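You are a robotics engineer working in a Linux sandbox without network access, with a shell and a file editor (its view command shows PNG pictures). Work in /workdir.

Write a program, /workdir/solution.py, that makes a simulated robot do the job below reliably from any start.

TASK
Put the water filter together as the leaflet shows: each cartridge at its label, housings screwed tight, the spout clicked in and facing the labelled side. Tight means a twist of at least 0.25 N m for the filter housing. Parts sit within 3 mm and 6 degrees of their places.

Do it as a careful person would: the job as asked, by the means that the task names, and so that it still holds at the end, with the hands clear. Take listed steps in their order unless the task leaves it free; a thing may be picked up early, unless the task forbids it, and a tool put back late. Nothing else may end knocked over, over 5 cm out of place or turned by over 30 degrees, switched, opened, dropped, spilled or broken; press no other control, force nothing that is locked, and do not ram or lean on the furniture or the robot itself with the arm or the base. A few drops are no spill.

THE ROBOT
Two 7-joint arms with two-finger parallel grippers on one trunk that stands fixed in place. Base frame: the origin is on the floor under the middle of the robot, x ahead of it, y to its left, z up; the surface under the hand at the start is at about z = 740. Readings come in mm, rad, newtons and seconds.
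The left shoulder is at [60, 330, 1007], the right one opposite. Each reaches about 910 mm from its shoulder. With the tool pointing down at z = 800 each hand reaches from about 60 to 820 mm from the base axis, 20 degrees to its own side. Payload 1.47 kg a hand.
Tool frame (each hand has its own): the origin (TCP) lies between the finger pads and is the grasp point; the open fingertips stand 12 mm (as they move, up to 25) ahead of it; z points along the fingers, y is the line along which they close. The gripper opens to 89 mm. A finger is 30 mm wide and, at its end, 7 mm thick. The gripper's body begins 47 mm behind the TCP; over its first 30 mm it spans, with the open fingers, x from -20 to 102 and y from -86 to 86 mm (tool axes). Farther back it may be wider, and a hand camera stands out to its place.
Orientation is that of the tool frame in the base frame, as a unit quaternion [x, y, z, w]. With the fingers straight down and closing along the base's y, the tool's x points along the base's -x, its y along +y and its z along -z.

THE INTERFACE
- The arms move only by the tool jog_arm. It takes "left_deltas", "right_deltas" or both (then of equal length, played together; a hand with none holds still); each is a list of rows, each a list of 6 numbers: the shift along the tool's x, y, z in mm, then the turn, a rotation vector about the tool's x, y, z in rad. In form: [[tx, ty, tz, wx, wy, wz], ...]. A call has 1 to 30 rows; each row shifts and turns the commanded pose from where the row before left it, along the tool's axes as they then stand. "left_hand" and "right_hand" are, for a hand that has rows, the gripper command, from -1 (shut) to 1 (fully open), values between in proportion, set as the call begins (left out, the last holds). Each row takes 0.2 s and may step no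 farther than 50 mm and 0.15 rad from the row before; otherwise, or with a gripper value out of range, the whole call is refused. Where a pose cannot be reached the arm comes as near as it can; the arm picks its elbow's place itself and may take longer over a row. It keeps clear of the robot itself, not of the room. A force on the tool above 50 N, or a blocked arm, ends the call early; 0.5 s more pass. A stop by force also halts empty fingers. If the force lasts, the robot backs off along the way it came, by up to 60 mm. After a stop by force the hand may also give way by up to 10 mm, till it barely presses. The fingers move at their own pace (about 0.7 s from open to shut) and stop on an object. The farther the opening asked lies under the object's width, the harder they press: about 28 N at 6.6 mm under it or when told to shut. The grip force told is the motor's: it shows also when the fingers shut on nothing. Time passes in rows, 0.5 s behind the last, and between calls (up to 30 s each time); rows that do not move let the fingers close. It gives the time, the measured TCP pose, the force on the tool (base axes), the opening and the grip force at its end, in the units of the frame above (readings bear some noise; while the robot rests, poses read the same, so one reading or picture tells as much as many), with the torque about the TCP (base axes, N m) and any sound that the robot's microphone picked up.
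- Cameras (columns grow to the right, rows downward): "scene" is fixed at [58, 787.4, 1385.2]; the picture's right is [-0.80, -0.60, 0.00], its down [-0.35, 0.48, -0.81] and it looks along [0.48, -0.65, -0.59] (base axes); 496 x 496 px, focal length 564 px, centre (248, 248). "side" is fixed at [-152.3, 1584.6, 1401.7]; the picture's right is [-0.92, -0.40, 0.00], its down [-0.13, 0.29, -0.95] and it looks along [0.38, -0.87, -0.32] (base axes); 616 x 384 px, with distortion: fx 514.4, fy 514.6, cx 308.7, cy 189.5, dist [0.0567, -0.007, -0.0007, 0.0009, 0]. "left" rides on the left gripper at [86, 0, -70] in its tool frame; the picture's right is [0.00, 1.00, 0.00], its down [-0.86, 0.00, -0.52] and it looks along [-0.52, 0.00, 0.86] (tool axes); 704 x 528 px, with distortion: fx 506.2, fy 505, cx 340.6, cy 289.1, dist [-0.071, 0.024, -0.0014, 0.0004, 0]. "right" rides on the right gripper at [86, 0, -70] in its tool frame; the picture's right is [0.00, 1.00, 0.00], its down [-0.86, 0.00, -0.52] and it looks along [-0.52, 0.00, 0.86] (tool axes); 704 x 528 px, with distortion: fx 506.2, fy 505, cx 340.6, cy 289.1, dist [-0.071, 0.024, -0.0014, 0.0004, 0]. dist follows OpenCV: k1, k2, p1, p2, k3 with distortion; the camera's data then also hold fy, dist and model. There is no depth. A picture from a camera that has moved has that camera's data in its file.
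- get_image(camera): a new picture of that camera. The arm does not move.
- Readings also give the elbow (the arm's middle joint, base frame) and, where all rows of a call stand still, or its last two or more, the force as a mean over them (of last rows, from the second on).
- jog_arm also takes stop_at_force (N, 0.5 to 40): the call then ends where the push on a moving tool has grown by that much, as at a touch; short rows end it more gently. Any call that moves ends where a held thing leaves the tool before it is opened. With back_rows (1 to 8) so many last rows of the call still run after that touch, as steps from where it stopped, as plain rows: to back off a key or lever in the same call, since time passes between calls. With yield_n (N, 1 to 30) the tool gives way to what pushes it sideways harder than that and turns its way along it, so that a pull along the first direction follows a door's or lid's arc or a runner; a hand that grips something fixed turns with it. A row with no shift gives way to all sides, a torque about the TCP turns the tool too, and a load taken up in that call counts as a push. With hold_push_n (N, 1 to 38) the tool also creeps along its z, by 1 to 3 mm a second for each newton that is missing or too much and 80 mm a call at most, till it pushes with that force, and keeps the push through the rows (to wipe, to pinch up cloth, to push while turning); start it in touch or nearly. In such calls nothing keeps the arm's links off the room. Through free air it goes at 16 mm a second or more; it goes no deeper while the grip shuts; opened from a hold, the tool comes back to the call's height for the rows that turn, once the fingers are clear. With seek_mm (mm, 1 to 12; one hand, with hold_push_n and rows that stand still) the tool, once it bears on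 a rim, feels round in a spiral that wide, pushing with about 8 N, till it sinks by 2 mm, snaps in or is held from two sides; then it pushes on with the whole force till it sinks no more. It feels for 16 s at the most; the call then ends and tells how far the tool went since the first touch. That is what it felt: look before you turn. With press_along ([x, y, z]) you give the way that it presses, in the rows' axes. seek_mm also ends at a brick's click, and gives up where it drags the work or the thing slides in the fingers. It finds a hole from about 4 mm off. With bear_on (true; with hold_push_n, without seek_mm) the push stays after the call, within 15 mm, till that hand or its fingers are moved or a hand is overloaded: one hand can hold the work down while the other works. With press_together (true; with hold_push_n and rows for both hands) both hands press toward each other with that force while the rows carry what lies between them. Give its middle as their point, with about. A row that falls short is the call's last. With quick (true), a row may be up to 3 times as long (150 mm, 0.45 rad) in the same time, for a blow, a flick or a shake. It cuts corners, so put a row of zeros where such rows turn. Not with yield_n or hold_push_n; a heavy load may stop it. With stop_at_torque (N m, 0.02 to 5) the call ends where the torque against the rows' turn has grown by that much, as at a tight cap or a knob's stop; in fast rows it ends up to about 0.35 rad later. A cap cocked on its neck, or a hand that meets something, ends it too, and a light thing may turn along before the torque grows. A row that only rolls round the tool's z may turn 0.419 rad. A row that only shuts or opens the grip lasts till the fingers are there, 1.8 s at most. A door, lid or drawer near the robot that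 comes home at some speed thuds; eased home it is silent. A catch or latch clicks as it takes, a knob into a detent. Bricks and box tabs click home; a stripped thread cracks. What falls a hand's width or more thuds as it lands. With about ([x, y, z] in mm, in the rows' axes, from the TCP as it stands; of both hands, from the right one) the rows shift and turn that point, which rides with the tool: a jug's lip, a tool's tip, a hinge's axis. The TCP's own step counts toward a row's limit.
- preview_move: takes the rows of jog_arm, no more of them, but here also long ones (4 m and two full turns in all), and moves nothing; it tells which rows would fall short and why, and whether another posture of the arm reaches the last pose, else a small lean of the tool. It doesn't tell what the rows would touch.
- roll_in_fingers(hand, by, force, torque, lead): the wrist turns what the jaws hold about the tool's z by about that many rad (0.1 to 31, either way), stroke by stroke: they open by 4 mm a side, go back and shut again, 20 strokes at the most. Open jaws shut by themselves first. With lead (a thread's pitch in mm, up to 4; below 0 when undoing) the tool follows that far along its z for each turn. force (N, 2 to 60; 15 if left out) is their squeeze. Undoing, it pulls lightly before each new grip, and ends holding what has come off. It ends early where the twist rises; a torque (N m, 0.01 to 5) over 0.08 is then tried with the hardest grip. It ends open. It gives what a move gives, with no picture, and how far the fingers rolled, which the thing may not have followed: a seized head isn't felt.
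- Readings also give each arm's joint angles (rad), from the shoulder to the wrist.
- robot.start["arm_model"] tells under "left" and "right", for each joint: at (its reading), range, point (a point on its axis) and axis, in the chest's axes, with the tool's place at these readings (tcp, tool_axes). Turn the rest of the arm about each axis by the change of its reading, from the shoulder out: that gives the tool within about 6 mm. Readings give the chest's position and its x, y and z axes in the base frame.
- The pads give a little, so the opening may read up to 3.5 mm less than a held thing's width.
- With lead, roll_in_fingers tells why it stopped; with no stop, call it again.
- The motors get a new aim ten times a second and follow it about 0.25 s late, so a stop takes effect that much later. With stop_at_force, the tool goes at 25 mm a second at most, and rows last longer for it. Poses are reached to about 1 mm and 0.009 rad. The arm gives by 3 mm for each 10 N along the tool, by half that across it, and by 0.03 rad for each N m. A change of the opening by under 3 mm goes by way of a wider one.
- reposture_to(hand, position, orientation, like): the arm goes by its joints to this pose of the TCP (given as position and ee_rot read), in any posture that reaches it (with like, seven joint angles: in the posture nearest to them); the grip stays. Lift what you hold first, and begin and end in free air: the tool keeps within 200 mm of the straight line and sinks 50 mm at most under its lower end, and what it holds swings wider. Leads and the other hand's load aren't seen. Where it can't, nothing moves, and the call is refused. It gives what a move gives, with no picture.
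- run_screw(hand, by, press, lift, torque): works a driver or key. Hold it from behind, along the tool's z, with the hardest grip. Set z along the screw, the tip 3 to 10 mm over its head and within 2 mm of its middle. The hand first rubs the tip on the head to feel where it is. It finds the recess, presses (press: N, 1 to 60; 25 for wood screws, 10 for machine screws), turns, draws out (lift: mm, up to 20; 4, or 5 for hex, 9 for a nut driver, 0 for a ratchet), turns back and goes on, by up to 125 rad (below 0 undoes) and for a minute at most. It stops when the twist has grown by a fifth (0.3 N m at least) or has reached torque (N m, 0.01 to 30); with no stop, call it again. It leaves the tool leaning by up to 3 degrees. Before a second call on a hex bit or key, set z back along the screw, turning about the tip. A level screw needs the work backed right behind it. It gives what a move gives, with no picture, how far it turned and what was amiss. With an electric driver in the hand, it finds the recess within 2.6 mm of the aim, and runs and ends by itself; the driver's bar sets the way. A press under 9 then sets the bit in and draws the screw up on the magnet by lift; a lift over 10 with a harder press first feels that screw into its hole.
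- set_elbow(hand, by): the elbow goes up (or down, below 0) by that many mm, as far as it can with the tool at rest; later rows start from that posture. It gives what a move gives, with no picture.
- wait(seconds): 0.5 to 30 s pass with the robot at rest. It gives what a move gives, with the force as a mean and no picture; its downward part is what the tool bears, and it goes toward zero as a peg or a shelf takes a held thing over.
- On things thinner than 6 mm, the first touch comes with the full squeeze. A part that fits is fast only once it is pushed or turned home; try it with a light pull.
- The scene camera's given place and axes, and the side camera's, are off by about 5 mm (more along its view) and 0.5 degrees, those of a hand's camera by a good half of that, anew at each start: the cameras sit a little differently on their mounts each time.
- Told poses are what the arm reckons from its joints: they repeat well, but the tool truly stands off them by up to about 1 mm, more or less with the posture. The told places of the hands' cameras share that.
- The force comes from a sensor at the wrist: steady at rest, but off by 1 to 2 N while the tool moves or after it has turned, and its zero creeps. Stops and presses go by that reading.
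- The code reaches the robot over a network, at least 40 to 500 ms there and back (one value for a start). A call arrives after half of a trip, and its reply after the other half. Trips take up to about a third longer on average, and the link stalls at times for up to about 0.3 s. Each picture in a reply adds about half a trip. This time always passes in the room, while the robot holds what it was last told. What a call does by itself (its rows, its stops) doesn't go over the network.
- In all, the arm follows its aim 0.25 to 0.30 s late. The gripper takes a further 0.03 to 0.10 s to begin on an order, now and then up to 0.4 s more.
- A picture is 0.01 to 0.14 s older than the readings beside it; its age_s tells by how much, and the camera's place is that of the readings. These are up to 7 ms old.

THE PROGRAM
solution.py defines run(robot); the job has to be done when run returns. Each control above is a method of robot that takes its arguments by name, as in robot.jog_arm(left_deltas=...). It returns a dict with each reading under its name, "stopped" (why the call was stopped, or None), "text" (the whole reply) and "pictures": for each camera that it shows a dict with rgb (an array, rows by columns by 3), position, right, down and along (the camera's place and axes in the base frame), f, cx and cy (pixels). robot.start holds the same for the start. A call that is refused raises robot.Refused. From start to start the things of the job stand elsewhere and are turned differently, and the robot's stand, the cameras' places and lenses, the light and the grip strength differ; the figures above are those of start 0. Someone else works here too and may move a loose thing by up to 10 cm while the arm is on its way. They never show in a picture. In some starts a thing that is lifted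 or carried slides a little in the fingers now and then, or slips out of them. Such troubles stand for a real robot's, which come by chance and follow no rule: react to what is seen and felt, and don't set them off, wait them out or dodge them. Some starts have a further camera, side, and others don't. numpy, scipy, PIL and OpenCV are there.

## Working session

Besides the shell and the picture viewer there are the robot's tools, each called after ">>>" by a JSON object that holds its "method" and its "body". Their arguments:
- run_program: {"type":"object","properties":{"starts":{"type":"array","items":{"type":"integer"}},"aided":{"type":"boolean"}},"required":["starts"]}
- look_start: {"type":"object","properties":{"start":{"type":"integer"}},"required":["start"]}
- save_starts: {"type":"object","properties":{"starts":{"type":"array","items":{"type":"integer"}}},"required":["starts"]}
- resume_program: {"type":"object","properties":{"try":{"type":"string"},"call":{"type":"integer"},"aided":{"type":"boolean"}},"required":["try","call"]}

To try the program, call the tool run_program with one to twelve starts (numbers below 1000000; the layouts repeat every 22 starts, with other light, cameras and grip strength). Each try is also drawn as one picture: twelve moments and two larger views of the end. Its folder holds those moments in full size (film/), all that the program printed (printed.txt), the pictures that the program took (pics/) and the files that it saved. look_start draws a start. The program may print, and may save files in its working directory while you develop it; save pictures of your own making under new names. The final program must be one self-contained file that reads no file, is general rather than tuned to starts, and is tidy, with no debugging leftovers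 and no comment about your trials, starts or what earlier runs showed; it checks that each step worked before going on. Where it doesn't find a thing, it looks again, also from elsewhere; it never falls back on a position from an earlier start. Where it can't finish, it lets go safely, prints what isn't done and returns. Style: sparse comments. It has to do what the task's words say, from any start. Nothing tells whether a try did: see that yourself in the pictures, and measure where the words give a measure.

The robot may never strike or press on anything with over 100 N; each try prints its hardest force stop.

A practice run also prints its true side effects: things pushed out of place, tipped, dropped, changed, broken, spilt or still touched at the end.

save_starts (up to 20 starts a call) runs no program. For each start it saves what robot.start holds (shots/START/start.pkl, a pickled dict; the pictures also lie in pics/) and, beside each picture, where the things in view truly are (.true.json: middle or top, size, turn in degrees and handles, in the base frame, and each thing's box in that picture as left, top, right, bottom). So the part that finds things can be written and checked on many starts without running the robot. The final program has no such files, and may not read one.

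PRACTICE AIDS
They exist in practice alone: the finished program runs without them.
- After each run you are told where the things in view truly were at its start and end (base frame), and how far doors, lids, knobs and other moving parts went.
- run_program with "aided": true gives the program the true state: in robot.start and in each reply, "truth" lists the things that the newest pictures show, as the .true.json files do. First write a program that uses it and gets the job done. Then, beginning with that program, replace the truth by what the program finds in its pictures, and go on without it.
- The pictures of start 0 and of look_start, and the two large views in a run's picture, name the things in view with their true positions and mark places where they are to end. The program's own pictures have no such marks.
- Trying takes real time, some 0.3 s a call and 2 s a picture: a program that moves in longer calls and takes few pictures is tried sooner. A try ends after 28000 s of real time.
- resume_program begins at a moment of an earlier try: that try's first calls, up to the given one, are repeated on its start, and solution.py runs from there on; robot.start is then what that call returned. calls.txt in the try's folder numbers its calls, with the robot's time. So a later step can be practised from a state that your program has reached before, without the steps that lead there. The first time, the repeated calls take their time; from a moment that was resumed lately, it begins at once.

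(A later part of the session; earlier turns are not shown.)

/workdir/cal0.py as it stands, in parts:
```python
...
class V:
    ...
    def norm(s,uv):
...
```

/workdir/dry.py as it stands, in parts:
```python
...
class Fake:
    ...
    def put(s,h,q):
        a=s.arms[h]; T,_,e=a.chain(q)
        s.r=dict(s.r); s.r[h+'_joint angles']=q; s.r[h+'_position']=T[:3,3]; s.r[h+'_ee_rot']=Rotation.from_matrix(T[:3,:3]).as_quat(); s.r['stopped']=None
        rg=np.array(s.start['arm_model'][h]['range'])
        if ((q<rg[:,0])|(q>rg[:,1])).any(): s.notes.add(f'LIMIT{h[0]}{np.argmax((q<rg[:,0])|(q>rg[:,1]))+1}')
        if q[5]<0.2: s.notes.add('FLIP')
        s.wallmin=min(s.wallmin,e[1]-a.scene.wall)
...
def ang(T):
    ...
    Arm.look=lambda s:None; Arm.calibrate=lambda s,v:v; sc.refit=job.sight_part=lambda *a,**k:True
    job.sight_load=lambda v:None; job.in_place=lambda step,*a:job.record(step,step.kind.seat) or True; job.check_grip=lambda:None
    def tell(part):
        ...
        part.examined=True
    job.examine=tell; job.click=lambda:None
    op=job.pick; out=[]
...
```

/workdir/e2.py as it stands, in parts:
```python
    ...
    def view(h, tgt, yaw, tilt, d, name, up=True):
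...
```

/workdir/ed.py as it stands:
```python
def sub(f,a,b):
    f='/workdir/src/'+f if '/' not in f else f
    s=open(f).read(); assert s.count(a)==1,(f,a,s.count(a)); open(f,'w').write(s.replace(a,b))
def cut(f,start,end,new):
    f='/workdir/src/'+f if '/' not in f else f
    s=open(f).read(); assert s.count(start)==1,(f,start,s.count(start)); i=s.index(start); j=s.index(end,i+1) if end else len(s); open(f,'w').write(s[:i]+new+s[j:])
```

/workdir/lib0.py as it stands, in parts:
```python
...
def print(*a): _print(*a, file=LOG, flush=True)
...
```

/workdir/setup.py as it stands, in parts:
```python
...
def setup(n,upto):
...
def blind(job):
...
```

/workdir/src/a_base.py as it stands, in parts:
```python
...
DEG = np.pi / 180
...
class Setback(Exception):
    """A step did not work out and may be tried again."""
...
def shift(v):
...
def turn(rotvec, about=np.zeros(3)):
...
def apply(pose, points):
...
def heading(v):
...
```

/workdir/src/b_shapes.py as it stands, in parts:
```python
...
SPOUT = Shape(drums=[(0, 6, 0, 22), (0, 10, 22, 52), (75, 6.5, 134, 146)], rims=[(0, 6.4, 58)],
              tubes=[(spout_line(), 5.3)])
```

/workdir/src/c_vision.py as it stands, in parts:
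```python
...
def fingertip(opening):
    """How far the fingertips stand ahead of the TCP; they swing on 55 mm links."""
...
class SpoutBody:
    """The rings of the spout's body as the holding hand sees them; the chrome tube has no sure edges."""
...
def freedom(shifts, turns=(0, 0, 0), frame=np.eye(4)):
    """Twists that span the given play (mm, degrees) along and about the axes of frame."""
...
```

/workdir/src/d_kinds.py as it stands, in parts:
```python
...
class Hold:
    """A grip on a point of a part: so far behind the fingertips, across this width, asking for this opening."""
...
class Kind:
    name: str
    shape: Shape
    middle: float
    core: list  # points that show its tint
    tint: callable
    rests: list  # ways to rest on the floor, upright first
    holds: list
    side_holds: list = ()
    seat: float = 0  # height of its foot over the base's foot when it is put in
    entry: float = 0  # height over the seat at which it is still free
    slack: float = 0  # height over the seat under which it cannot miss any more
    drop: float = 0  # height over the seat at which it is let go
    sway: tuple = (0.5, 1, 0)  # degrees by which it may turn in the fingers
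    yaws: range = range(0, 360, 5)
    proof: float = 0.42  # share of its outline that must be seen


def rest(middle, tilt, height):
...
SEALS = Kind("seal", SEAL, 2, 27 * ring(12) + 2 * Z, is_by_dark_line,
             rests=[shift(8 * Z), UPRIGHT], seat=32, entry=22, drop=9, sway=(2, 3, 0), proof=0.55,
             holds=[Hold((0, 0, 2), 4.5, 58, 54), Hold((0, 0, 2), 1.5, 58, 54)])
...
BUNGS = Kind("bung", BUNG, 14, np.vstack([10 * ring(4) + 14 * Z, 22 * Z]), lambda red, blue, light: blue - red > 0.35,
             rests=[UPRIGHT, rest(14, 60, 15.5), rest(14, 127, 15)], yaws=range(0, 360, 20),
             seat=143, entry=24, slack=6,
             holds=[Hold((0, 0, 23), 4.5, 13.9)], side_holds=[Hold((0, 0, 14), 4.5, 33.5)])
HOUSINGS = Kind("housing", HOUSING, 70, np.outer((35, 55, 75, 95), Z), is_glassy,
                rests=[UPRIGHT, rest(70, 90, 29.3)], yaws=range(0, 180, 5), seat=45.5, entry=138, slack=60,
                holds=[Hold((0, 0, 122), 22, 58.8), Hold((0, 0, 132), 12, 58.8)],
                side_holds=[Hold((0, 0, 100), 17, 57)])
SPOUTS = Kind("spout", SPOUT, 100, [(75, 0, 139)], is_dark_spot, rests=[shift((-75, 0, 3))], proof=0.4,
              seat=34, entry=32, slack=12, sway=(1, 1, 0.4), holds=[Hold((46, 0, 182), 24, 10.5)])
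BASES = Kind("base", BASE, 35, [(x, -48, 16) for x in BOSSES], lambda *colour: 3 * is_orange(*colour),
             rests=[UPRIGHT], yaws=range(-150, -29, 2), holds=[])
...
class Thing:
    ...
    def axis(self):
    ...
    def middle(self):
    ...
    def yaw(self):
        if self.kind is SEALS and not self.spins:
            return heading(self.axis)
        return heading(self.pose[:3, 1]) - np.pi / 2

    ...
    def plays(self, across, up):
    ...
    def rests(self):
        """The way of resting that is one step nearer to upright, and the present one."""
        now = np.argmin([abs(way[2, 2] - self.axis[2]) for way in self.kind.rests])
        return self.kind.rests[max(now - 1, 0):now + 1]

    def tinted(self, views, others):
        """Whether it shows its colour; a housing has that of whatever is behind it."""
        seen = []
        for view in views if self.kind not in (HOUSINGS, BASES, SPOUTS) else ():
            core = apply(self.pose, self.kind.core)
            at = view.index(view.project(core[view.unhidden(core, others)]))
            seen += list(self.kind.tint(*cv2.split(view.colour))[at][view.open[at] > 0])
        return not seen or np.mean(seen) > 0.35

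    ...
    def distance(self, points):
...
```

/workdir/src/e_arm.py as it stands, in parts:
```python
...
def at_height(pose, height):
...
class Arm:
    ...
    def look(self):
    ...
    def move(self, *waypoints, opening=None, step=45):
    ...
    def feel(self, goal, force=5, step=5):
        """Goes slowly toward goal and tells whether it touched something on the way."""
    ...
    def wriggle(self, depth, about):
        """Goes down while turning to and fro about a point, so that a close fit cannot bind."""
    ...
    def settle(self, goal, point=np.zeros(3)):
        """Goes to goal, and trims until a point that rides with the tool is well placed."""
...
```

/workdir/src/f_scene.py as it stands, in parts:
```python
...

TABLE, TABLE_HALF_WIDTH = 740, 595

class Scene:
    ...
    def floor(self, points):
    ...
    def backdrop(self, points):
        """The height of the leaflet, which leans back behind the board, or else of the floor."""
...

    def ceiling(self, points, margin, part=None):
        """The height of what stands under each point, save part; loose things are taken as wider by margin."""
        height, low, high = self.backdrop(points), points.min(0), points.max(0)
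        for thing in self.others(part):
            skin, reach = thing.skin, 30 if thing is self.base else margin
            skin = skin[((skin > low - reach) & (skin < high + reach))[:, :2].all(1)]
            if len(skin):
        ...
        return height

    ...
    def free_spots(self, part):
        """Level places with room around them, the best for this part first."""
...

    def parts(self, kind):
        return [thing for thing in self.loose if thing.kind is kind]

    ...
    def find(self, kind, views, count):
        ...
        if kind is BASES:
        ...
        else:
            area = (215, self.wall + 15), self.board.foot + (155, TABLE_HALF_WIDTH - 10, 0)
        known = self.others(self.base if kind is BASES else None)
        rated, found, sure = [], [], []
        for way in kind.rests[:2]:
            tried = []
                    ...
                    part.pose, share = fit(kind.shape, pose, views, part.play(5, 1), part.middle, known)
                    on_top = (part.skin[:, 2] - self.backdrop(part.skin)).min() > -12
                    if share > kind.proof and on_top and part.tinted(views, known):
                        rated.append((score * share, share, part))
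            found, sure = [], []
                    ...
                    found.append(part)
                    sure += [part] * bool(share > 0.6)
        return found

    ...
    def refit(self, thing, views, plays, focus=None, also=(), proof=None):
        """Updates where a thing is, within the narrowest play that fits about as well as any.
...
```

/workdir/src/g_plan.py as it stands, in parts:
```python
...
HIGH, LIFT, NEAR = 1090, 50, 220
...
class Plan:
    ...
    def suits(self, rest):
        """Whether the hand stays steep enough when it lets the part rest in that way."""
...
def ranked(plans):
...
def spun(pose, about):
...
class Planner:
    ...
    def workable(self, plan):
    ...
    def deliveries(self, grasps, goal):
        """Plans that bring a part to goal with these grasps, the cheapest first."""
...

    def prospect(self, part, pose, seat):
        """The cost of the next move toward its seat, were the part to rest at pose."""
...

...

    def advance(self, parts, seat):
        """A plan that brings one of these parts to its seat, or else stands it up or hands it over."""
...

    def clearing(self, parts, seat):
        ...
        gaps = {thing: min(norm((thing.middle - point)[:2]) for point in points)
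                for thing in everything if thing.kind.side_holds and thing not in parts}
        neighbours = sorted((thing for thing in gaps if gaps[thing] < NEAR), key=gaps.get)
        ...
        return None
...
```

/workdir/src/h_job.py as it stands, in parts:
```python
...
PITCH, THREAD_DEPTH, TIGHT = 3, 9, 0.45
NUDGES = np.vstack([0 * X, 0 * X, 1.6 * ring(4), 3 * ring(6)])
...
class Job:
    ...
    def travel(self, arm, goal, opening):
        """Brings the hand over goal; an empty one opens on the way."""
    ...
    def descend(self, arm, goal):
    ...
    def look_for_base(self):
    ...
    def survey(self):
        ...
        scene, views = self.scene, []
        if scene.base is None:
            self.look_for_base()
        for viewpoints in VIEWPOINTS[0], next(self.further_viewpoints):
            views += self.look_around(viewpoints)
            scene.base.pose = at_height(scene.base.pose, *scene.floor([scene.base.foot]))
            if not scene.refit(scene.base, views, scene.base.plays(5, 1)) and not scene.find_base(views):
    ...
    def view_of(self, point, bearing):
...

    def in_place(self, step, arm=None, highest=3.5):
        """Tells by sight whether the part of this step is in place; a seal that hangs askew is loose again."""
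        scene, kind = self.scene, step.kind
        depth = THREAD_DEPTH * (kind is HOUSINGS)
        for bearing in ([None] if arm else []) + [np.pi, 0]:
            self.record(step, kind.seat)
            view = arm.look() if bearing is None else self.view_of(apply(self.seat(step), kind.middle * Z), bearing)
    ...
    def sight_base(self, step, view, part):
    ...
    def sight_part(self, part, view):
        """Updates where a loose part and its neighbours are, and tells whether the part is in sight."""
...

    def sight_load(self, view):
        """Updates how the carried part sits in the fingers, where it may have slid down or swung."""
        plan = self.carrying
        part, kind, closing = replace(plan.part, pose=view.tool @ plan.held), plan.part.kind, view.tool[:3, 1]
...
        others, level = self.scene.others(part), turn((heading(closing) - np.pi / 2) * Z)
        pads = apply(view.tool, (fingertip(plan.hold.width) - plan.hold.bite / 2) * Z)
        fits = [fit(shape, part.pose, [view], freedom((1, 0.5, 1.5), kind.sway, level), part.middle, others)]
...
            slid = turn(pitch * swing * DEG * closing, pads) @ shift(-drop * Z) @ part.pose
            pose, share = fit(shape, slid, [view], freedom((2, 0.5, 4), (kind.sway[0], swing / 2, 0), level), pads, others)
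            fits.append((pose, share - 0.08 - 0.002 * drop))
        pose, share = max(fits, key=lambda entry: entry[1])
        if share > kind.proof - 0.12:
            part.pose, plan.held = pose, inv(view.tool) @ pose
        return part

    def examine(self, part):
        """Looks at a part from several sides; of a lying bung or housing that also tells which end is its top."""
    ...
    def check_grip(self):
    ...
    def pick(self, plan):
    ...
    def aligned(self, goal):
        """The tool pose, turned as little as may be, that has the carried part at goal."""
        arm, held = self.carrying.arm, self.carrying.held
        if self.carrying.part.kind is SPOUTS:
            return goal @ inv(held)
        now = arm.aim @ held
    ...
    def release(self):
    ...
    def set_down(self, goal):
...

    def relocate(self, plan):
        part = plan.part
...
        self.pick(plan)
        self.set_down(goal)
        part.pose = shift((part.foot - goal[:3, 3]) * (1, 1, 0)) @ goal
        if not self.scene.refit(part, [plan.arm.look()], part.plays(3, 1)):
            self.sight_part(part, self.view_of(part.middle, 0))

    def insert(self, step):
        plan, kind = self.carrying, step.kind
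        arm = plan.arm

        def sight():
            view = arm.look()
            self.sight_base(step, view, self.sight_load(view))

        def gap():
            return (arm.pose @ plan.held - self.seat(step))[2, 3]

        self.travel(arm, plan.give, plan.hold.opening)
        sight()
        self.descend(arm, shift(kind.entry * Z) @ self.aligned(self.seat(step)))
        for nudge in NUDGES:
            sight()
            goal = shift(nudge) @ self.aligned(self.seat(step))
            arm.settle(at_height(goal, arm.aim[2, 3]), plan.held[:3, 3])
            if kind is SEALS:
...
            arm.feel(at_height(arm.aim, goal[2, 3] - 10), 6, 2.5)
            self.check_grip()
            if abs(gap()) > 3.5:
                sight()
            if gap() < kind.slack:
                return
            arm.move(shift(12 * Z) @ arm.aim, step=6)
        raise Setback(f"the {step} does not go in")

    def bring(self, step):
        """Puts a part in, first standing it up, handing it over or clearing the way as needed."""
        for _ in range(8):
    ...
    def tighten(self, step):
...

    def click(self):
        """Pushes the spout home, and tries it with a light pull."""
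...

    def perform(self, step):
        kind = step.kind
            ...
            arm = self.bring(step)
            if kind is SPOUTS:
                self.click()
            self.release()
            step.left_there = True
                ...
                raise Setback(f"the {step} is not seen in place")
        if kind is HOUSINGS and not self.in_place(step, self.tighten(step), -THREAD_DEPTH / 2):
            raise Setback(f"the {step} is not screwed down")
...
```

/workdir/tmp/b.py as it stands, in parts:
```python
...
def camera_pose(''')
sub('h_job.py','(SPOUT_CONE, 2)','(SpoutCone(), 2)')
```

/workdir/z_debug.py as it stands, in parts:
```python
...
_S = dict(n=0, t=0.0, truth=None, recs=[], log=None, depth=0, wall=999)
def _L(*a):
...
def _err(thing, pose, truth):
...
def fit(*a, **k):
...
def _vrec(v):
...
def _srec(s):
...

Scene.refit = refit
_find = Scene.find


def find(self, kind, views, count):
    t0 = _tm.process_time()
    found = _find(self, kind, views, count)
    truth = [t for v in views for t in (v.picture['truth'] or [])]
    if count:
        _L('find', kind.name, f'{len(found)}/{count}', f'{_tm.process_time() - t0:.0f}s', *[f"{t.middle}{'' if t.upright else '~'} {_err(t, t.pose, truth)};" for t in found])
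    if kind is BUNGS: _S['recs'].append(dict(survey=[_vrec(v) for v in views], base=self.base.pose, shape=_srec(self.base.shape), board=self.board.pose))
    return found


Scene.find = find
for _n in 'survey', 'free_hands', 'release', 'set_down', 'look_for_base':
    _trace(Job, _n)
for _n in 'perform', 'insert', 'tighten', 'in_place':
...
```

View /workdir/tmp/m.png

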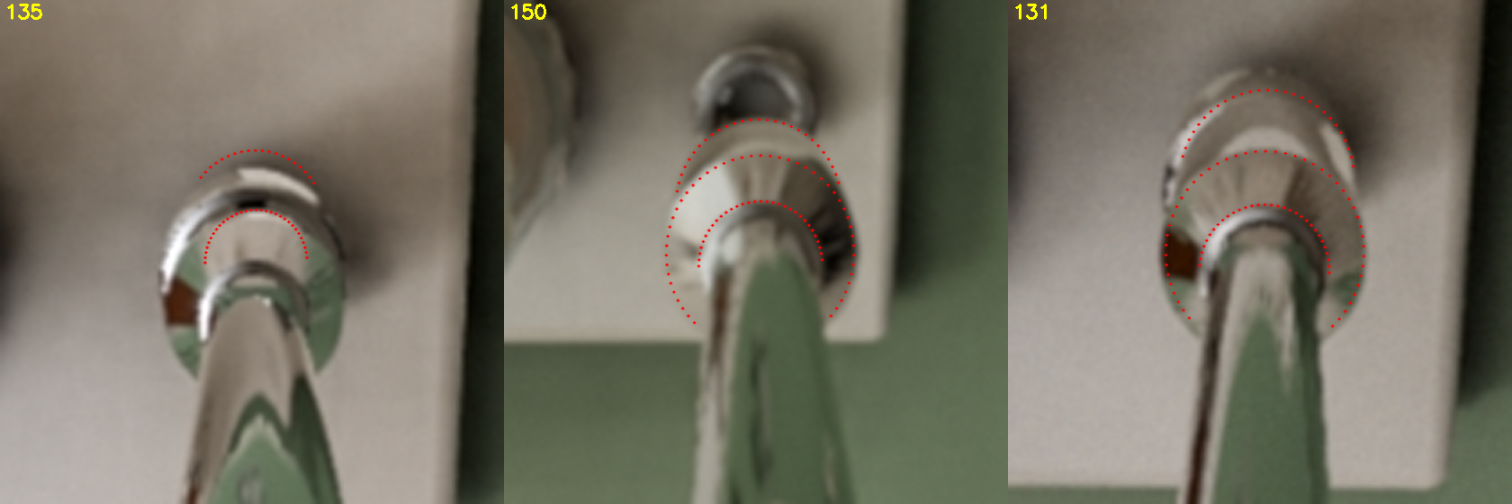

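```bash
cd /workdir && cat > tmp/a.py <<'EOF'
from ed import *
cut('h_job.py','''    def sight_load(self, view):''','''    def examine(''','''    def sight_load(self, view):
        """Updates how the carried part sits in the fingers, where it may have slid down or swung."""
        plan = self.carrying
        part, kind, closing = replace(plan.part, pose=view.tool @ plan.held), plan.part.kind, view.tool[:3, 1]
        shape, swing = (SpoutBody(), 2) if plan.hold in SPOUTS.holds else (part.shape, 6)
        level = turn((heading(closing) - np.pi / 2) * Z)
        pads = apply(view.tool, (fingertip(plan.hold.width) - plan.hold.bite / 2) * Z)
        fits = [fit(shape, part.pose, [view], freedom((1, 0.5, 1.5), kind.sway, level), part.middle)]
        for drop, pitch in product(np.arange(0, plan.hold.bite + 15, 8), range(-3, 4)):
            slid = turn(pitch * swing * DEG * closing, pads) @ shift(-drop * Z) @ part.pose
            pose, share = fit(shape, slid, [view], freedom((2, 0.5, 4), (kind.sway[0], swing / 2, 0), level), pads)
            fits.append((pose, share - 0.08 - 0.002 * drop))
        pose, share = max(fits, key=lambda entry: entry[1])
        if share > kind.proof - 0.12:
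            part.pose, plan.held = pose, inv(view.tool) @ pose
        return part

''')
sub('/workdir/z_debug.py','''Scene.refit = refit
''','''Scene.refit = refit
_sight_load = Job.sight_load


def sight_load(self, view):
    _S['fits'], before = [], view.tool @ self.carrying.held
    part = _sight_load(self, view)
    sh = [s for _, s in _S['fits']]
    _L(f"fit#{len(_S['recs'])}", 'load', part.kind.name[:4], f'{100 * sh[0]:.0f}/{100 * max(sh[1:]):.0f}', 'mv', part.foot - before[:3, 3],
       f'tilt {np.degrees(np.arccos(min(1, part.pose[2, 2]))):.1f}', _err(part, part.pose, view.picture['truth']))
    _S['recs'].append(dict(kind=part.kind.name, shape=_srec(part.shape), before=before, after=part.pose, share=sh[0], play=None, focus=None, who='sight_load', seen=True,
                           others=[], views=[_vrec(view)]))
    return part


Job.sight_load = sight_load
''')
EOF
./py tmp/a.py; ./py loadtest.py spo,sed,car,min,bun,hou,sea 015_start2 015_start0 015_start14 014_start3 2>&1 | cut -c1-150 | sed 's/ \+/ /g' | awk 'NR%2==0 || /spou/' | head -130
```

```text
start2 6 seal 0.97 0.98 old [-0.8 -0.5 -1.3] new [-0.8 -0.5 -1.3] tilt 0.3/0 0.9s
start2 14 seal 0.95 0.95 old [-0.2 0.4 0.6] new [-0.2 0.4 0.6] tilt 0.4/0 0.9s
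start2 22 seal 0.97 0.97 old [-0.2 -0.5 -0.4] new [-0.2 -0.5 -0.4] tilt 0.6/1 0.9s
start2 32 sedi 0.88 0.90 old [ 0.2 -0.2 -2. ] new [ 0.2 -0.2 -2. ] tilt 0.3/0 1.1s
start2 42 carb 0.96 0.98 old [-0.7 0.7 -2.5] new [-0.7 0.7 -2.5] tilt 0.0/1 1.0s
start2 50 mine 0.92 0.95 old [-0.7 -0.7 -1.5] new [-0.7 -0.7 -1.5] tilt 0.2/0 1.3s
start2 58 bung 0.71 0.84 old [-0.8 0.1 -3. ] new [-0.5 0. -2.7] tilt 0.4/2 0.7s
start2 66 bung 0.80 0.82 old [-0.6 0.6 -2.7] new [-0.6 0.6 -2.7] tilt 0.0/1 0.7s
start2 74 bung 0.79 0.80 old [-0.7 0.7 -1. ] new [-0.7 0.7 -1. ] tilt 0.3/1 0.7s
start2 82 hous 0.73 0.73 old [-0.3 -1. -0.6] new [-0.3 -1. -0.6] tilt 0.1/1 2.7s
start2 95 hous 0.65 0.70 old [-0.2 1.5 -0.7] new [-0.2 1.5 -0.7] tilt 0.1/0 2.4s
start2 108 hous 0.68 0.68 old [ 0.4 1.4 -1.3] new [ 0.4 1.4 -1.3] tilt 0.3/1 2.7s
start2 121 spou 0.45 0.70 old [ -5.5 0.5 -11.3] new [-2.1 1. -8.9] tilt 2.6/2 1.0s
start2 123 spou 0.54 0.81 old [ -5.5 0.8 -11.1] new [-2.6 1. -7.6] tilt 3.2/1 0.9s
start2 125 spou 0.54 0.83 old [ -6.6 0.2 -11.4] new [-3.2 0.3 -8. ] tilt 3.4/1 0.9s
start2 127 spou 0.42 0.81 old [ -7.4 -0. -11.4] new [-4.1 -0. -8.3] tilt 4.0/1 0.8s
start2 129 spou 0.47 0.82 old [ -7.1 0.6 -11.7] new [-3.8 0.7 -8.8] tilt 3.4/0 0.7s
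start2 131 spou 0.41 0.77 old [ -7.6 0.5 -12.2] new [ -3.9 0.5 -11.2] tilt 2.3/0 0.7s
start2 143 spou 0.52 0.71 old [ -8.2 -0.1 -14.9] new [ -5.2 0. -13.4] tilt 2.1/1 0.8s
start2 155 spou 0.42 0.76 old [ -7.2 0.7 -14.7] new [ -4.4 0.6 -13.4] tilt 1.8/1 1.0s
start2 167 spou 0.57 0.73 old [ -7.7 0.2 -15. ] new [ -4.9 0.4 -13.5] tilt 2.2/1 1.1s
start0 4 seal 0.95 0.96 old [ 0.2 -0.5 -0.4] new [ 0.2 -0.5 -0.4] tilt 0.3/0 1.0s
start0 12 seal 0.93 0.95 old [ 0.2 -0.4 0.1] new [ 0.2 -0.4 0.1] tilt 1.4/1 1.1s
start0 20 seal 0.89 0.89 old [-0.6 -0.6 0.1] new [-0.6 -0.6 0.1] tilt 1.8/2 0.9s
start0 30 sedi 0.87 0.87 old [-0.2 0.5 -1.5] new [-0.2 0.5 -1.5] tilt 0.2/0 1.2s
start0 38 carb 0.80 0.83 old [-0.9 -0.1 -2.2] new [-0.9 -0.1 -2.2] tilt 0.1/179 0.9s
start0 43 carb 0.94 0.95 old [-0.4 0.8 -1.1] new [-0.4 0.8 -1.1] tilt 0.5/180 1.2s
start0 51 mine 0.92 0.96 old [-0.7 1.2 -2.3] new [-0.7 1.2 -2.3] tilt 0.3/0 1.3s
start0 59 bung 0.71 0.86 old [-1.5 0.2 -2.3] new [-1.9 0.3 -2.7] tilt 0.1/0 0.7s
start0 67 bung 0.71 0.86 old [-0.7 -0.4 -0.8] new [-0.2 -0.6 -1.4] tilt 5.5/1 0.7s
start0 75 bung 0.94 0.94 old [-1.2 -0.2 -1.3] new [-1.2 -0.2 -1.3] tilt 0.6/1 0.7s
start0 83 hous 0.55 0.62 old [-0.1 0. 1.9] new [-1.1 0.4 -0.4] tilt 0.6/1 2.7s
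start0 96 hous 0.68 0.71 old [0.2 0.5 0.7] new [0.2 0.5 0.7] tilt 0.5/0 2.1s
start0 109 hous 1.00 1.00 old [ 0.9 -0.6 -1.1] new [ 0.9 -0.6 -1.1] tilt 0.5/1 0.7s
start0 114 hous 0.64 0.66 old [-0.3 0.6 -0.6] new [-0.3 0.6 -0.6] tilt 0.6/0 2.4s
start0 118 hous 0.64 0.70 old [ 0.4 0.8 -0.3] new [ 0.4 0.8 -0.4] tilt 0.2/0 2.4s
start0 131 spou 0.67 0.69 old [-2.7 0.5 -2.2] new [-2.7 0.5 -2.2] tilt 0.2/2 0.7s
start0 133 spou 0.76 0.76 old [-2.7 0.1 -6.3] new [-1.5 0.3 -2.8] tilt 0.3/2 0.8s
start0 135 spou 0.76 0.77 old [-2.8 0.4 -6.7] new [-2.6 0.7 -6.6] tilt 1.2/1 0.8s
start14 6 seal 0.97 0.97 old [ 0.7 0.2 -0.2] new [ 0.7 0.2 -0.2] tilt 0.1/0 0.9s
start14 14 seal 0.93 0.93 old [-0.4 -0.1 -0.9] new [-0.4 -0.1 -0.9] tilt 0.1/0 1.0s
start14 22 seal 0.97 0.97 old [-0.4 -0.7 1. ] new [-0.4 -0.7 1. ] tilt 0.3/0 1.0s
start14 32 sedi 0.11 0.83 old [ 8.6 -4.2 21.6] new [-0.1 1.4 -1.2] tilt 19.7/20 1.2s
start14 47 sedi 0.78 0.80 old [-0. 1.2 -1. ] new [-0. 1.2 -1. ] tilt 89.7/90 1.2s
start14 54 sedi 0.65 0.73 old [ 0.1 1.2 -2.4] new [ 0.1 1.2 -2.4] tilt 0.3/1 1.0s
start14 64 sedi 0.86 0.87 old [-0.5 0.9 -1.2] new [-0.5 0.9 -1.2] tilt 0.1/1 1.3s
start14 74 carb 0.88 0.91 old [ 0.1 1.1 -1.8] new [ 0.1 1.1 -1.8] tilt 0.4/1 1.1s
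start14 84 mine 0.99 0.99 old [ 0. 1.6 -2.2] new [ 0. 1.6 -2.2] tilt 0.2/0 1.4s
start14 92 bung 0.83 0.83 old [-1.3 0.7 -2.9] new [-1.3 0.7 -2.9] tilt 0.2/1 0.7s
start14 108 bung 0.83 0.83 old [-1. 0. -1.7] new [-1. 0. -1.7] tilt 0.1/1 0.7s
start3 6 seal 0.97 0.97 old [-0.4 -0.3 -1.3] new [-0.4 -0.3 -1.3] tilt 2.8/3 1.1s
start3 9 seal 0.93 0.94 old [ 0.7 -0.6 -1.1] new [ 0.7 -0.6 -1.1] tilt 0.5/1 1.0s
start3 16 seal 0.95 0.95 old [-0.6 -0.7 -1.3] new [-0.6 -0.7 -1.3] tilt 0.4/0 1.2s
start3 24 seal 0.97 0.97 old [-0.6 -0.6 -0.8] new [-0.6 -0.6 -0.8] tilt 0.3/0 0.9s
start3 38 seal 0.96 0.96 old [ 0.5 -0.3 -0.5] new [ 0.5 -0.3 -0.5] tilt 0.3/0 1.0s
start3 46 sedi 0.91 0.91 old [-0.4 -0.2 -2.4] new [-0.4 -0.2 -2.4] tilt 0.4/0 1.5s
```

```bash
cd /workdir && cat > tmp/a.py <<'EOF'
from ed import *
cut('h_job.py','''        fits = [fit(shape, part.pose, [view], freedom((1, 0.5, 1.5)''','''    def examine(''','''        fits = [(*fit(shape, part.pose, [view], freedom((1, 0.5, 1.5), kind.sway, level), part.middle), 0)]
        for drop, pitch in product(np.arange(0, plan.hold.bite + 15, 8), range(-3, 4)):
            slid = turn(pitch * swing * DEG * closing, pads) @ shift(-drop * Z) @ part.pose
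            pose, share = fit(shape, slid, [view], freedom((2, 0.5, 4), (kind.sway[0], swing / 2, 0), level), pads)
            doubt = 0.04 + 0.7 * norm(pose[:3, 2] - part.axis) + 0.006 * norm(pose[:3, 3] - part.foot)
            fits.append((pose, share, min(doubt, 0.2)))
        pose, share, _ = max(fits, key=lambda entry: entry[1] - entry[2])
        if share > kind.proof:
            part.pose, plan.held = pose, inv(view.tool) @ pose
        return part

''')
sub('f_scene.py','''                    on_top = (part.skin[:, 2] - self.backdrop(part.skin)).min() > -12
                    if share > kind.proof and on_top and part.tinted(views, known):
''','''                    if share > kind.proof and self.on_table(part) and part.tinted(views, known):
''')
sub('f_scene.py','''    def ceiling(self''','''    def on_table(self, thing):
        skin = thing.skin
        return ((skin[:, 2] - self.backdrop(skin)).min() > -12 and skin[:, 1].min() > self.wall - 10
                and thing.middle[0] > TABLE_FRONT)

    def ceiling(self''')
sub('f_scene.py','TABLE, TABLE_HALF_WIDTH = 740, 595','TABLE, TABLE_FRONT, TABLE_HALF_WIDTH = 740, 200, 595')
sub('f_scene.py','area = (215, self.wall + 15)','area = (TABLE_FRONT + 15, self.wall + 15)')
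EOF
./py tmp/a.py; ./py loadtest.py sed,bun,hou,spo 015_start0 015_start14 014_start3 2>&1 | cut -c1-150 | sed 's/ \+/ /g' | head -60; grep -n heard runs/015_start0/log.txt | cut -c1-200; ./lg 015_start0 385 420 200
```

```text
start0 30 sedi 0.87 0.87 old [-0.2 0.5 -1.5] new [-0.2 0.5 -1.5] tilt 0.2/0 1.3s
start0 32 sedi 0.83 0.84 old [-0.3 0.3 -1.4] new [-0.3 0.3 -1.4] tilt 0.2/0 1.1s
start0 59 bung 0.71 0.86 old [-1.5 0.2 -2.3] new [-1.9 0.3 -2.7] tilt 0.1/0 0.6s
start0 61 bung 0.84 0.84 old [-1.1 0.7 -2.7] new [-1.1 0.7 -2.7] tilt 0.4/0 0.6s
start0 67 bung 0.71 0.86 old [-0.7 -0.4 -0.8] new [-0.2 -0.6 -1.4] tilt 5.5/1 0.7s
start0 69 bung 0.87 0.90 old [-0.8 0.2 -1.2] new [-0.8 0.2 -1.2] tilt 0.2/1 0.6s
start0 75 bung 0.94 0.94 old [-1.2 -0.2 -1.3] new [-1.2 -0.2 -1.3] tilt 0.6/1 0.6s
start0 77 bung 0.87 0.89 old [-0.4 0.6 -1.4] new [-0.4 0.6 -1.4] tilt 0.3/1 0.6s
start0 83 hous 0.55 0.62 old [-0.1 0. 1.9] new [-0.2 0. 1.3] tilt 0.7/1 2.3s
start0 85 hous 0.65 0.65 old [-0.6 -0.2 2. ] new [-0.6 -0.2 2. ] tilt 0.2/0 2.4s
start0 96 hous 0.68 0.71 old [0.2 0.5 0.7] new [0.2 0.5 0.7] tilt 0.5/0 2.3s
start0 98 hous 0.62 0.63 old [ 0.4 -0.2 0.7] new [ 0.4 -0.2 0.7] tilt 0.1/0 2.2s
start0 109 hous 1.00 1.00 old [ 0.9 -0.6 -1.1] new [ 0.9 -0.6 -1.1] tilt 0.5/1 0.6s
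start0 110 hous 1.00 1.00 old [ 1. -0.4 -1.8] new [ 1. -0.4 -1.8] tilt 0.2/0 0.5s
start0 114 hous 0.64 0.66 old [-0.3 0.6 -0.6] new [-0.3 0.6 -0.6] tilt 0.6/0 2.1s
start0 116 hous 0.63 0.67 old [-0.2 0.7 -0.5] new [-0.2 0.7 -0.5] tilt 0.1/0 2.0s
start0 118 hous 0.64 0.70 old [ 0.4 0.8 -0.3] new [ 0.4 0.8 -0.4] tilt 0.2/0 2.3s
start0 120 hous 0.60 0.68 old [-0.4 0.5 0.7] new [-0.2 0.6 0.8] tilt 0.1/0 2.2s
start0 131 spou 0.67 0.69 old [-2.7 0.5 -2.2] new [-2.7 0.5 -2.2] tilt 0.2/2 0.8s
start0 133 spou 0.76 0.76 old [-2.7 0.1 -6.3] new [-1.5 0.3 -2.8] tilt 0.3/2 0.8s
start0 135 spou 0.76 0.77 old [-2.8 0.4 -6.7] new [-2.6 0.7 -6.6] tilt 1.2/1 0.8s
start14 30 sedi 0.05 0.79 old [ 6.9 -1.1 22.6] new [ 0.2 0.9 -2.1] tilt 16.2/16 1.3s
start14 32 sedi 0.11 0.83 old [ 8.6 -4.2 21.6] new [-0.1 1.4 -1.2] tilt 19.7/20 1.2s
start14 46 sedi 0.78 0.80 old [-0.1 1.2 -0.1] new [-0.1 1.2 -0.1] tilt 89.0/89 0.9s
start14 47 sedi 0.78 0.80 old [-0. 1.2 -1. ] new [-0. 1.2 -1. ] tilt 89.7/90 1.0s
start14 53 sedi 0.63 0.71 old [-0.3 1.4 -1.9] new [-0.3 1.4 -1.9] tilt 0.3/1 0.9s
start14 54 sedi 0.65 0.73 old [ 0.1 1.2 -2.4] new [ 0.1 1.2 -2.4] tilt 0.3/1 0.9s
start14 62 sedi 0.84 0.84 old [-0.3 0.9 -1.1] new [-0.3 0.9 -1.1] tilt 0.0/1 1.1s
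start14 64 sedi 0.86 0.87 old [-0.5 0.9 -1.2] new [-0.5 0.9 -1.2] tilt 0.1/1 1.1s
start14 90 bung 0.85 0.85 old [-0.6 1.2 -2.7] new [-0.6 1.2 -2.7] tilt 0.2/1 0.5s
start14 92 bung 0.83 0.83 old [-1.3 0.7 -2.9] new [-1.3 0.7 -2.9] tilt 0.2/1 0.5s
start14 106 bung 0.87 0.87 old [-1.2 0.4 -2.1] new [-1.2 0.4 -2.1] tilt 0.2/1 0.5s
start14 108 bung 0.83 0.83 old [-1. 0. -1.7] new [-1. 0. -1.7] tilt 0.1/1 0.5s
start3 44 sedi 0.61 0.78 old [-0.6 -0.3 -2.8] new [-0.4 -0.3 -0.4] tilt 1.3/1 1.0s
start3 46 sedi 0.91 0.91 old [-0.4 -0.2 -2.4] new [-0.4 -0.2 -2.4] tilt 0.4/0 1.1s
288:[403 1005s]   . jog_arm r [544.4, -9.5, 964.1] op 9.2 F [-3.5, -0.1, -1.2] M [ -4. -23.  -3.] stopped in row 17 (right hand): the force on the tool change heard: snap  
388 fit#129 part spou ok 58/62 mv [-0.3 3.1 -0.1] tilt 2.8 yaw -248.5 err [0.7 3.6 -1.] tilt 2 yaw -158.0
391 fit#130 part spou ok 64/64 mv [0.6 -2.7 -0.1] tilt 3.9 yaw -248.2 err [0.7 2.8 -1.9] tilt 2 yaw -158.0
394 r [701.7,-180.3,930.0] op 9.2 F [0.1,0.0,0.0] M [-1 0 -1.] 
394 insert spout
397 fit#131 load spou ok 67/67/67 mv [-0.3 -0.1 -0.2] tilt 0.4 yaw -180.1 err [-2.7 0.5 -2.2] tilt 2 yaw -90.0
397 fit#132 base base ok 77/77 mv [-0.5 1 0.1] yaw -90.0 err [0.2 1.5 0.9] yaw -90.0
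400 fit#133 load spou ok 67/74/69 mv [-0.7 -0.3 -3.3] tilt 0.4 yaw -180.2 err [-2.7 0.1 -6.3] tilt 2 yaw -90.0
400 fit#134 base base ok 75/75 mv [0.2 -0.6 0.] yaw -90.0 err [0.4 0.9 1.] yaw -90.0
403 r [544.4,-9.5,964.1] op 9.2 F [-3.5,-0.1,-1.2] M [-4 -23 -3.] stopped in row 17 (right hand): the force on the tool change heard: snap 
404 fit#135 load spou ok 79/82/78 mv [1.3 -0.3 -0.2] tilt 1.0 yaw -179.7 err [-2.8 0.4 -6.7] tilt 1 yaw -90.0
404 fit#136 base base ok 72/73 mv [0.2 -0.1 0.2] yaw -90.0 err [0.6 0.8 1.2] tilt 1 yaw -90.0
405 r [543.8,-9.5,963.5] op 9.2 F [-4.3,-1.3,0.7] M [2 -22 -1.] STOP7 
406 r [544.4,-9.2,964.1] op 9.2 F [-3.7,-0.6,-2.7] M [1 -7 -1.] STOP7 
407 release 
408 r [544.6,-9.2,964.4] op 24.8 F [-0.2,0.4,0.3] M [-5 -3 1.] 
409 in_place spout
410 fit#137 base base ok 81/80 mv [-0.2 0.3 0.] yaw -90.0 err [0.3 1.1 1.2] yaw -90.0
410 fit#138 in_place spou ok 48 mv [0 -0.7 -1.] yaw -180.0 err [0.4 0.3 -0.3] yaw -90.0
410 free_hands 
411 l [340.3,449.6,1091.6] op 88.4 F [-0.1,0.5,-2.1] M [-16 9 3.] 
413 r [546.0,-9.7,1029.2] op 36.9 F [0.0,0.4,0.1] M [-7 0 0.] 
```

```bash
cd /workdir && cp -r src tmp/src_0800 && cat > tmp/a.py <<'EOF'
from ed import *
sub('h_job.py','doubt = 0.04 + 0.7 * norm(pose[:3, 2] - part.axis) + 0.006 * norm(pose[:3, 3] - part.foot)',
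 'doubt = (0.7 + 20 / kind.middle) * norm(pose[:3, 2] - part.axis) + 0.006 * norm(pose[:3, 3] - part.foot)')
sub('h_job.py','min(doubt, 0.2)','min(0.04 + doubt, 0.2)')
sub('d_kinds.py','''    proof: float = 0.42  # share of its outline that must be seen
''','''    proof: float = 0.42  # share of its outline that must be seen
    sure: float = 0.6  # share that ends the search for it
''')
cut('d_kinds.py','SPOUTS = Kind(','BASES = Kind','''SPOUTS = Kind("spout", SPOUT, 100, [(75, 0, 139)], is_dark_spot, proof=0.4, sure=0.47, yaws=range(0, 360, 4),
              rests=[shift((-75, 0, 3))] + [rest(100, 92, 8) @ turn(roll * DEG * Z) @ shift(-37 * X) for roll in (90, -90)],
              seat=34, entry=32, slack=12, sway=(1, 1, 0.4),
              holds=[Hold((46, 0, 182), 24, 10.5)], side_holds=[Hold((0, 0, 100), 5, 10.5)])
''')
sub('d_kinds.py','''        if self.kind is SEALS and not self.spins:
''','''        if not self.upright or self.kind is SEALS and not self.spins:
''')
cut('d_kinds.py','''        """The way of resting that is one step nearer''','''    def tinted(''','''        """The ways of resting from upright to the present one."""
        now = np.argmin([norm((way - self.pose)[2, :3]) for way in self.kind.rests])
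        return self.kind.rests[:now + 1]

''')
sub('f_scene.py','for way in kind.rests[:2]:','for way in kind.rests:')
sub('f_scene.py','bool(share > 0.6)','bool(share > kind.sure)')
sub('f_scene.py','''    def parts(self, kind):''','''    def has_room(self, part, pose):
        """Whether the part would rest level and clear of all else at that pose."""
        moved = replace(part, pose=pose)
        return (self.on_table(moved) and np.ptp(self.floor(moved.skin)) == 0
                and all(other.distance(moved.skin).min() > 20 for other in self.others(part)))

    def parts(self, kind):''')
cut('g_plan.py','''    def prospect(self''','''    def advance(''','''    def resting_places(self, part, rest, seat, away_from=()):
        """Spot by spot, the poses at which the part may be left resting in that way."""
        if part.kind is SPOUTS and rest is SPOUTS.rests[0]:
            yield [seat @ turn(yaw * DEG * Z) for yaw in range(0, 181, 15)] if seat is not None else []
            return
        arms = [arm for arm in self.arms if seat is None or norm((seat[:3, 3] - arm.shoulder)[:2]) < 660]
        for spot in self.scene.free_spots(part):
            if (all(norm((spot - point)[:2]) > NEAR for point in away_from)
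                    and any(300 < norm((spot - arm.shoulder)[:2]) < 630 for arm in arms)):
                poses = spun(shift(spot) @ rest, spot)[::24 if replace(part, pose=rest).spins else 2]
                yield [pose for pose in poses if self.scene.has_room(part, pose)]

    def prospect(self, part, pose, seat):
        """The cost of the next move toward its seat, were the part to rest at pose."""
        was, part.pose = part.pose, pose
        plans = [plan for plan in self.grasps(part) if part.upright or any(map(plan.suits, part.rests[:-1]))]
        if seat is not None and (part.upright or part.kind is SPOUTS):
            goals = [seat] if part.upright else next(self.resting_places(part, part.rests[0], seat))[::3]
            plans = ranked(plan for goal in goals for plan in self.deliveries(plans, goal))
        part.pose = was
        return plans[0].cost if plans else np.inf

    def relocation(self, part, seat=None, away_from=()):
        """A plan to leave a part where it can go on from: more nearly upright, or else turned."""
        for rest in part.rests:
            grasps, offers = [plan for plan in self.grasps(part) if plan.suits(rest)], []
            for goals in self.resting_places(part, rest, seat, away_from) if grasps else ():
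                for goal in goals:
                    plans = self.deliveries(grasps, goal)
                    onward = self.prospect(part, goal, seat) if plans else np.inf
                    if onward < np.inf:
                        offers.append([replace(plan, cost=plan.cost + onward, aside=True) for plan in plans[:8]])
                if len(offers) >= 3 * len(goals) > 0:
                    break
            for plan in ranked(sum(offers, []))[:30]:
                if part.upright or self.workable(plan):
                    return plan
        return None

''')
sub('g_plan.py','for thing in everything if thing.kind.side_holds and thing not in parts}','for thing in everything if thing.kind not in (SEALS, SPOUTS) and thing not in parts}')
sub('g_plan.py',''' for yaw in range(0, 181, 15)] if seat is not None else []''',''' for yaw in range(0, 181, 15)]''')
sub('h_job.py','''        if self.carrying.part.kind is SPOUTS:
''','''        if self.carrying.hold in SPOUTS.holds:
''')
cut('h_job.py','''    def relocate(self''','''    def bring(''','''    def relocate(self, plan):
        part = plan.part
        goal = shift(-part.kind.drop * Z) @ plan.give @ plan.held
        self.pick(plan)
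        if part.kind is SPOUTS and replace(part, pose=goal).upright:
            self.insert(self.steps[-1])
            self.release()
            return self.scene.loose.append(Thing(SPOUT, shift(goal[:3, 3]) @ turn(part.yaw * Z), SPOUTS))
        self.set_down(goal)
        part.pose = shift((part.foot - goal[:3, 3]) * (1, 1, 0)) @ goal
        if not self.scene.refit(part, [plan.arm.look()], part.plays(3, 1)):
            self.sight_part(part, self.view_of(part.middle, 0))

    def insert(self, step):
        """Lowers the carried part onto its seat; a spout that is only being stood up stops short of the click."""
        plan, kind = self.carrying, step.kind
        arm = plan.arm

        def sight():
            view = arm.look()
            self.sight_base(step, view, self.sight_load(view))

        def gap():
            return (arm.pose @ plan.held - self.seat(step))[2, 3]

        self.travel(arm, plan.give, plan.hold.opening)
        sight()
        self.descend(arm, shift(kind.entry * Z) @ self.aligned(self.seat(step)))
        for attempt, nudge in enumerate(NUDGES):
            sight()
            goal = shift(nudge) @ self.aligned(self.seat(step))
            arm.settle(at_height(goal, arm.aim[2, 3]), plan.held[:3, 3])
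            if kind is SEALS:
                return arm.wriggle(gap() - kind.drop, self.seat(step)[:3, 3])
            arm.feel(at_height(arm.aim, goal[2, 3] + (5 if plan.aside else -12)), 4 if kind is SPOUTS else 6, 2.5)
            snapped = "snap" in arm.reading["text"]
            self.check_grip()
            if abs(gap()) > 3.5:
                sight()
            if (snapped or gap() < kind.slack) and (kind is not SPOUTS or plan.aside or self.click(8 + attempt)):
                return
            arm.move(shift(12 * Z) @ arm.aim, step=6)
        raise Setback(f"the {step} does not go in")

    def click(self, force):
        """Pushes the spout home, and tells whether it then withstands a light pull."""
        arm = self.carrying.arm
        arm.feel(shift(-15 * Z) @ arm.aim, force, 1.5)
        pushed = arm.aim
        fast = arm.feel(shift(10 * Z) @ pushed, 6, 1)
        self.check_grip()
        arm.feel(pushed, 4, 1.5)
        return fast

''')
cut('h_job.py','''    def click(self):''','''    def perform(''','')
sub('h_job.py','''            if kind is SPOUTS:
                self.click()
''','')
sub('h_job.py','''    def in_place(self, step, arm=None, highest=3.5):''','''    def in_place(self, step, arm=None, screwed=False):''')
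sub('h_job.py','''        depth = THREAD_DEPTH * (kind is HOUSINGS)
''','''        depth = THREAD_DEPTH * (kind is HOUSINGS)
        highest = -depth / 2 if screwed else 3.5 + depth / 2
''')
sub('h_job.py','self.in_place(step, self.tighten(step), -THREAD_DEPTH / 2)','self.in_place(step, self.tighten(step), screwed=True)')
sub('h_job.py','''        if scene.base is None:
            self.look_for_base()
''','''        if scene.base is None:
            self.look_for_base()
        for spout in scene.parts(SPOUTS):
            spout.examined = False
''')
EOF
./py tmp/a.py; sed -i "s/job.click=lambda:None/job.click=lambda f:True/; s/lambda step,\*a:job.record/lambda step,*a,**k:job.record/" dry.py setup.py; sed -i "s/s.r\['stopped'\]=None/s.r['stopped']=None; s.r['text']=''/" dry.py; cat findtest.py sv.py; (./py dry.py 14 0 13 6 > tmp/d1.txt 2>&1 &  ./py dry.py 1 19 21 12 > tmp/d2.txt 2>&1; wait); cat tmp/d1.txt tmp/d2.txt
```

```text
import dev
from dev import *
from truth import things
import montage, sys
class R: pass
def load(f):
    d=pickle.load(open(f+'/survey.pkl','rb'))
    s=int(f.split('start')[1])
    pics=d[0] if isinstance(d,tuple) else d
    r=R(); r.start=d[1] if isinstance(d,tuple) else pickle.load(open(f'shots/{s}/start.pkl','rb'))
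    sc=Scene(); views=[]
    for h in HANDS:
        a=Arm(r,h,sc)
        views+=a.calibrate([View(p,camera_pose(p),camera_pose(p)@inv(MOUNT),OPEN) for hh,p in pics if hh==h])
    return s,sc,views
def err(p,T):
    kind=p.kind
    m=p.middle+(p.pose[:3,0]*36 if kind is SPOUTS else 0)
    c=[t for t in T if kind.name.split()[0] in t['name'] and (kind is not HOUSINGS or 'seal' not in t['name'])]
    t=min(c,key=lambda t:norm(t['centre']-m)) if c else None
    return (m-t['centre']).round(1) if t else m
if __name__=='__main__':
  ofit=dev.fit
  for f in sys.argv[1:]:
    s,sc,views=load(f); T=things(s%22)
    def lfit(shape,pose,vs,play,pivot,*a):
        p,sh=ofit(shape,pose,vs,play,pivot,*a)
        if shape is not BOARD and isinstance(shape,Shape):
            e=err(Thing(shape,p,kind),T)
            L.append(('T' if norm(e)<12 else 'f')+str(int(sh*100))+'/'+str(int(100*sys._getframe(1).f_locals['score']))+(':%d'%(100*kind.tint(*np.vstack([v.colour[v.open*v.cover([Thing(shape,p,kind)])>0] for v in vs]).T).mean()) if shape is CARTRIDGE else str(p[:2,3].round())+str(round(Thing(shape,p).yaw/DEG)) if shape is SPOUT else '')) if sh>0.36 or norm(e)<12 else 0
        return p,sh
    dev.fit=lfit
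    t0=time.time(); kind=BASES; L=[]
    sc.find_base(views[:1])
    print(s,'base',sc.base.foot,sc.base.yaw/DEG,'board',sc.board.foot,[k.name[:3] for k in sc.read_labels(views)],round(time.time()-t0,1),*L); L=[]
    for kind,n in ((BUNGS,3),(HOUSINGS,3),(MINERAL,1),(CARBON,1),(SEALS,3),(SEDIMENT,1),(SPOUTS,1)):
        t0=time.time()
        f=sc.find(kind,views,n); sc.loose+=f
        print('  ',kind.name[:8],'ok ' if len(f)==n and all(norm(err(p,T))<12 for p in f) else 'BAD',round(time.time()-t0),'s',*L,[round(np.degrees(np.arccos(p.axis[2]))) for p in f if not p.upright] or '',round(f[0].yaw/DEG) if kind is SPOUTS and f else ''); L=[]
    montage.montage([draw(v,[(t.shape,t.pose) for t in sc.loose+[sc.base,sc.board]]) for v in views],'tmp/m.png',4,0.6)
from rec import *
def surveys(d):
    R=recs(d); out=[]
    for i,r in enumerate(R):
        if 'survey' in r:
            sc=Scene(); sc.base=Thing(Shape(*r['shape']),r['base'],BASES); sc.board=Thing(BOARD,r['board'])
            out.append((i,sc,r['survey']))
    return out
def truths(views): return list({(t['name'],tuple(np.round(np.array(t['centre'])/8))):t for v in views for t in (v.picture['truth'] or [])}.values())
14 65.0 13 sea:l2 sea:l2 sea:r3 sed:l0 car:l0 min:l1 bun:l1 bun:l1 bun~:l0(192/16>120/16) bun~:l0(120/-32>180/35) bun~:l0(180/4>180/4) bun~:l0(180/4>180/4) bun~:l0(180/4>180/4) bun~:l0(180/4>180/4) bun~:l0(180/4>180/4) FAIL no bung is in reach | wall 119 rep 1 cpu 46
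0 115.0 13 sea:l1 sea:l1 sea:l2 sed:l0 car~:l4(179/32>255/-58) car:l1 min:l0 bun:l1 bun:l1 bun:l1 hou:l2 hou~:r5(0/38>180/-52) hou:l0 !FLIP hou:r2 spo:r2 | wall 93 rep 27 cpu 52
13 15.0 13 sea:l1 sea:r1 sea:l2 sed:l0 car:l0 min:l0 bun:l1 bun:l1 bun~:l4(164/14>240/-46) bun:l2 hou:r3 hou:r2 hou:r1 spo:r0 | wall 104 rep 6 cpu 34
6 65.0 13 sea:l1 sea:l2 sea:r1 sed~:l4(179/32>225/-58) sed:l0 car:l1 min:l0 bun:l1 bun:l1 bun:r1 hou:l9(135/-16>135/-16) hou:r2 hou:r2 spo:r1 | wall 94 rep 4 cpu 37
1 65.0 13 sea:l1 sea:l2 sea:r1 sed:l1 car:l1 min:r0 bun:l1 bun:l1 bun:l1 hou:l2 hou:r2 hou~:r3(181/32>135/-58) hou:r1 spo:r1 | wall 97 rep 3 cpu 32
19 65.0 13 sea:l1 sea:l2 sea:r1 sed~:l4(171/32>90/-58) sed:l1 car:l0 min:r1 bun:l1 bun:l1 bun:l2 hou:l9(135/-16>135/-16) hou:r2 hou:r2 spo:r1 | wall 98 rep 2 cpu 35
21 165.0 13 sea:l1 sea:l1 sea:l1 sed:l0 car:l0 min~:l3(178/32>135/-58) min:l1 bun:l1 bun:l1 bun:l2 hou:l3 hou:l6(135/-16>240/-16) hou:r3 spo:r4 | wall 85 rep 13 cpu 34
12 65.0 13 sea:l1 sea:l2 sea:r1 sed:l0 car:l1 min:l1 bun:l1 bun:l1 bun:l1 hou:l5(105/-16>120/-16) hou:r2 hou~:r3(175/-44>240/46) hou:r1 spo:r1 | wall 103 rep 14 cpu 35
```

```bash
cd /workdir && cat > tmp/a.py <<'EOF'
from setup import *
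r,job,sc=setup(14,8); blind(job)
st=job.steps[8]; P=job.planner
for k in range(3):
    part=sc.parts(BUNGS)[0]; seat=job.seat(st)
    print('part',part.middle,round(part.yaw/DEG),round(np.degrees(np.arccos(part.axis[2]))),len(part.rests))
    for rest in part.rests:
        g=[p for p in P.grasps(part) if p.suits(rest)]
        print('  rest',round(rest[2,2],2),[(p.arm.name[0],ang(p.take),round(p.cost,1)) for p in g][:8])
    ow=P.workable; W=[]; P.workable=lambda p:(W.append(ow(p)),W[-1])[1]
    plan=P.advance([part],seat); P.workable=ow
    print(ang(plan.take),ang(plan.give),plan.cost,W)
    job.relocate(plan)
EOF
./py tmp/a.py
```

```text
part [410.8 413.2 755.3] -168 127 3
  rest 1.0 []
  rest 0.5 []
  rest -0.6 [('l', '192/16', np.float64(0.0)), ('l', '192/22', np.float64(0.0)), ('l', '192/10', np.float64(0.1)), ('l', '192/4', np.float64(1.0))]
192/16 120/16 0.2901740275205124 [True]
part [503. 425. 763.] 120 127 3
  rest 1.0 []
  rest 0.5 [('l', '300/32', np.float64(0.2)), ('l', '300/38', np.float64(0.3)), ('l', '120/-32', np.float64(0.3)), ('l', '120/-38', np.float64(0.5)), ('l', '300/26', np.float64(0.6)), ('l', '120/-26', np.float64(0.7)), ('l', '120/-44', np.float64(1.1)), ('l', '300/20', np.float64(1.2))]
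  rest -0.6 [('l', '120/16', np.float64(0.1)), ('l', '120/22', np.float64(0.1)), ('l', '300/32', np.float64(0.2)), ('l', '300/-16', np.float64(0.2)), ('l', '120/10', np.float64(0.2)), ('l', '300/38', np.float64(0.3)), ('l', '120/-32', np.float64(0.3)), ('l', '300/-10', np.float64(0.4))]
120/-32 180/35 0.43084930089317497 [True]
part [543.  385.  763.5] 180 60 2
  rest 1.0 [('l', '180/4', np.float64(0.0)), ('l', '180/-2', np.float64(1.0))]
  rest 0.5 [('l', '180/10', np.float64(0.0)), ('l', '180/4', np.float64(0.0)), ('l', '180/16', np.float64(0.0)), ('l', '180/22', np.float64(0.0)), ('l', '180/-2', np.float64(1.0))]
180/4 180/4 0.024399183196747165 [True]
```

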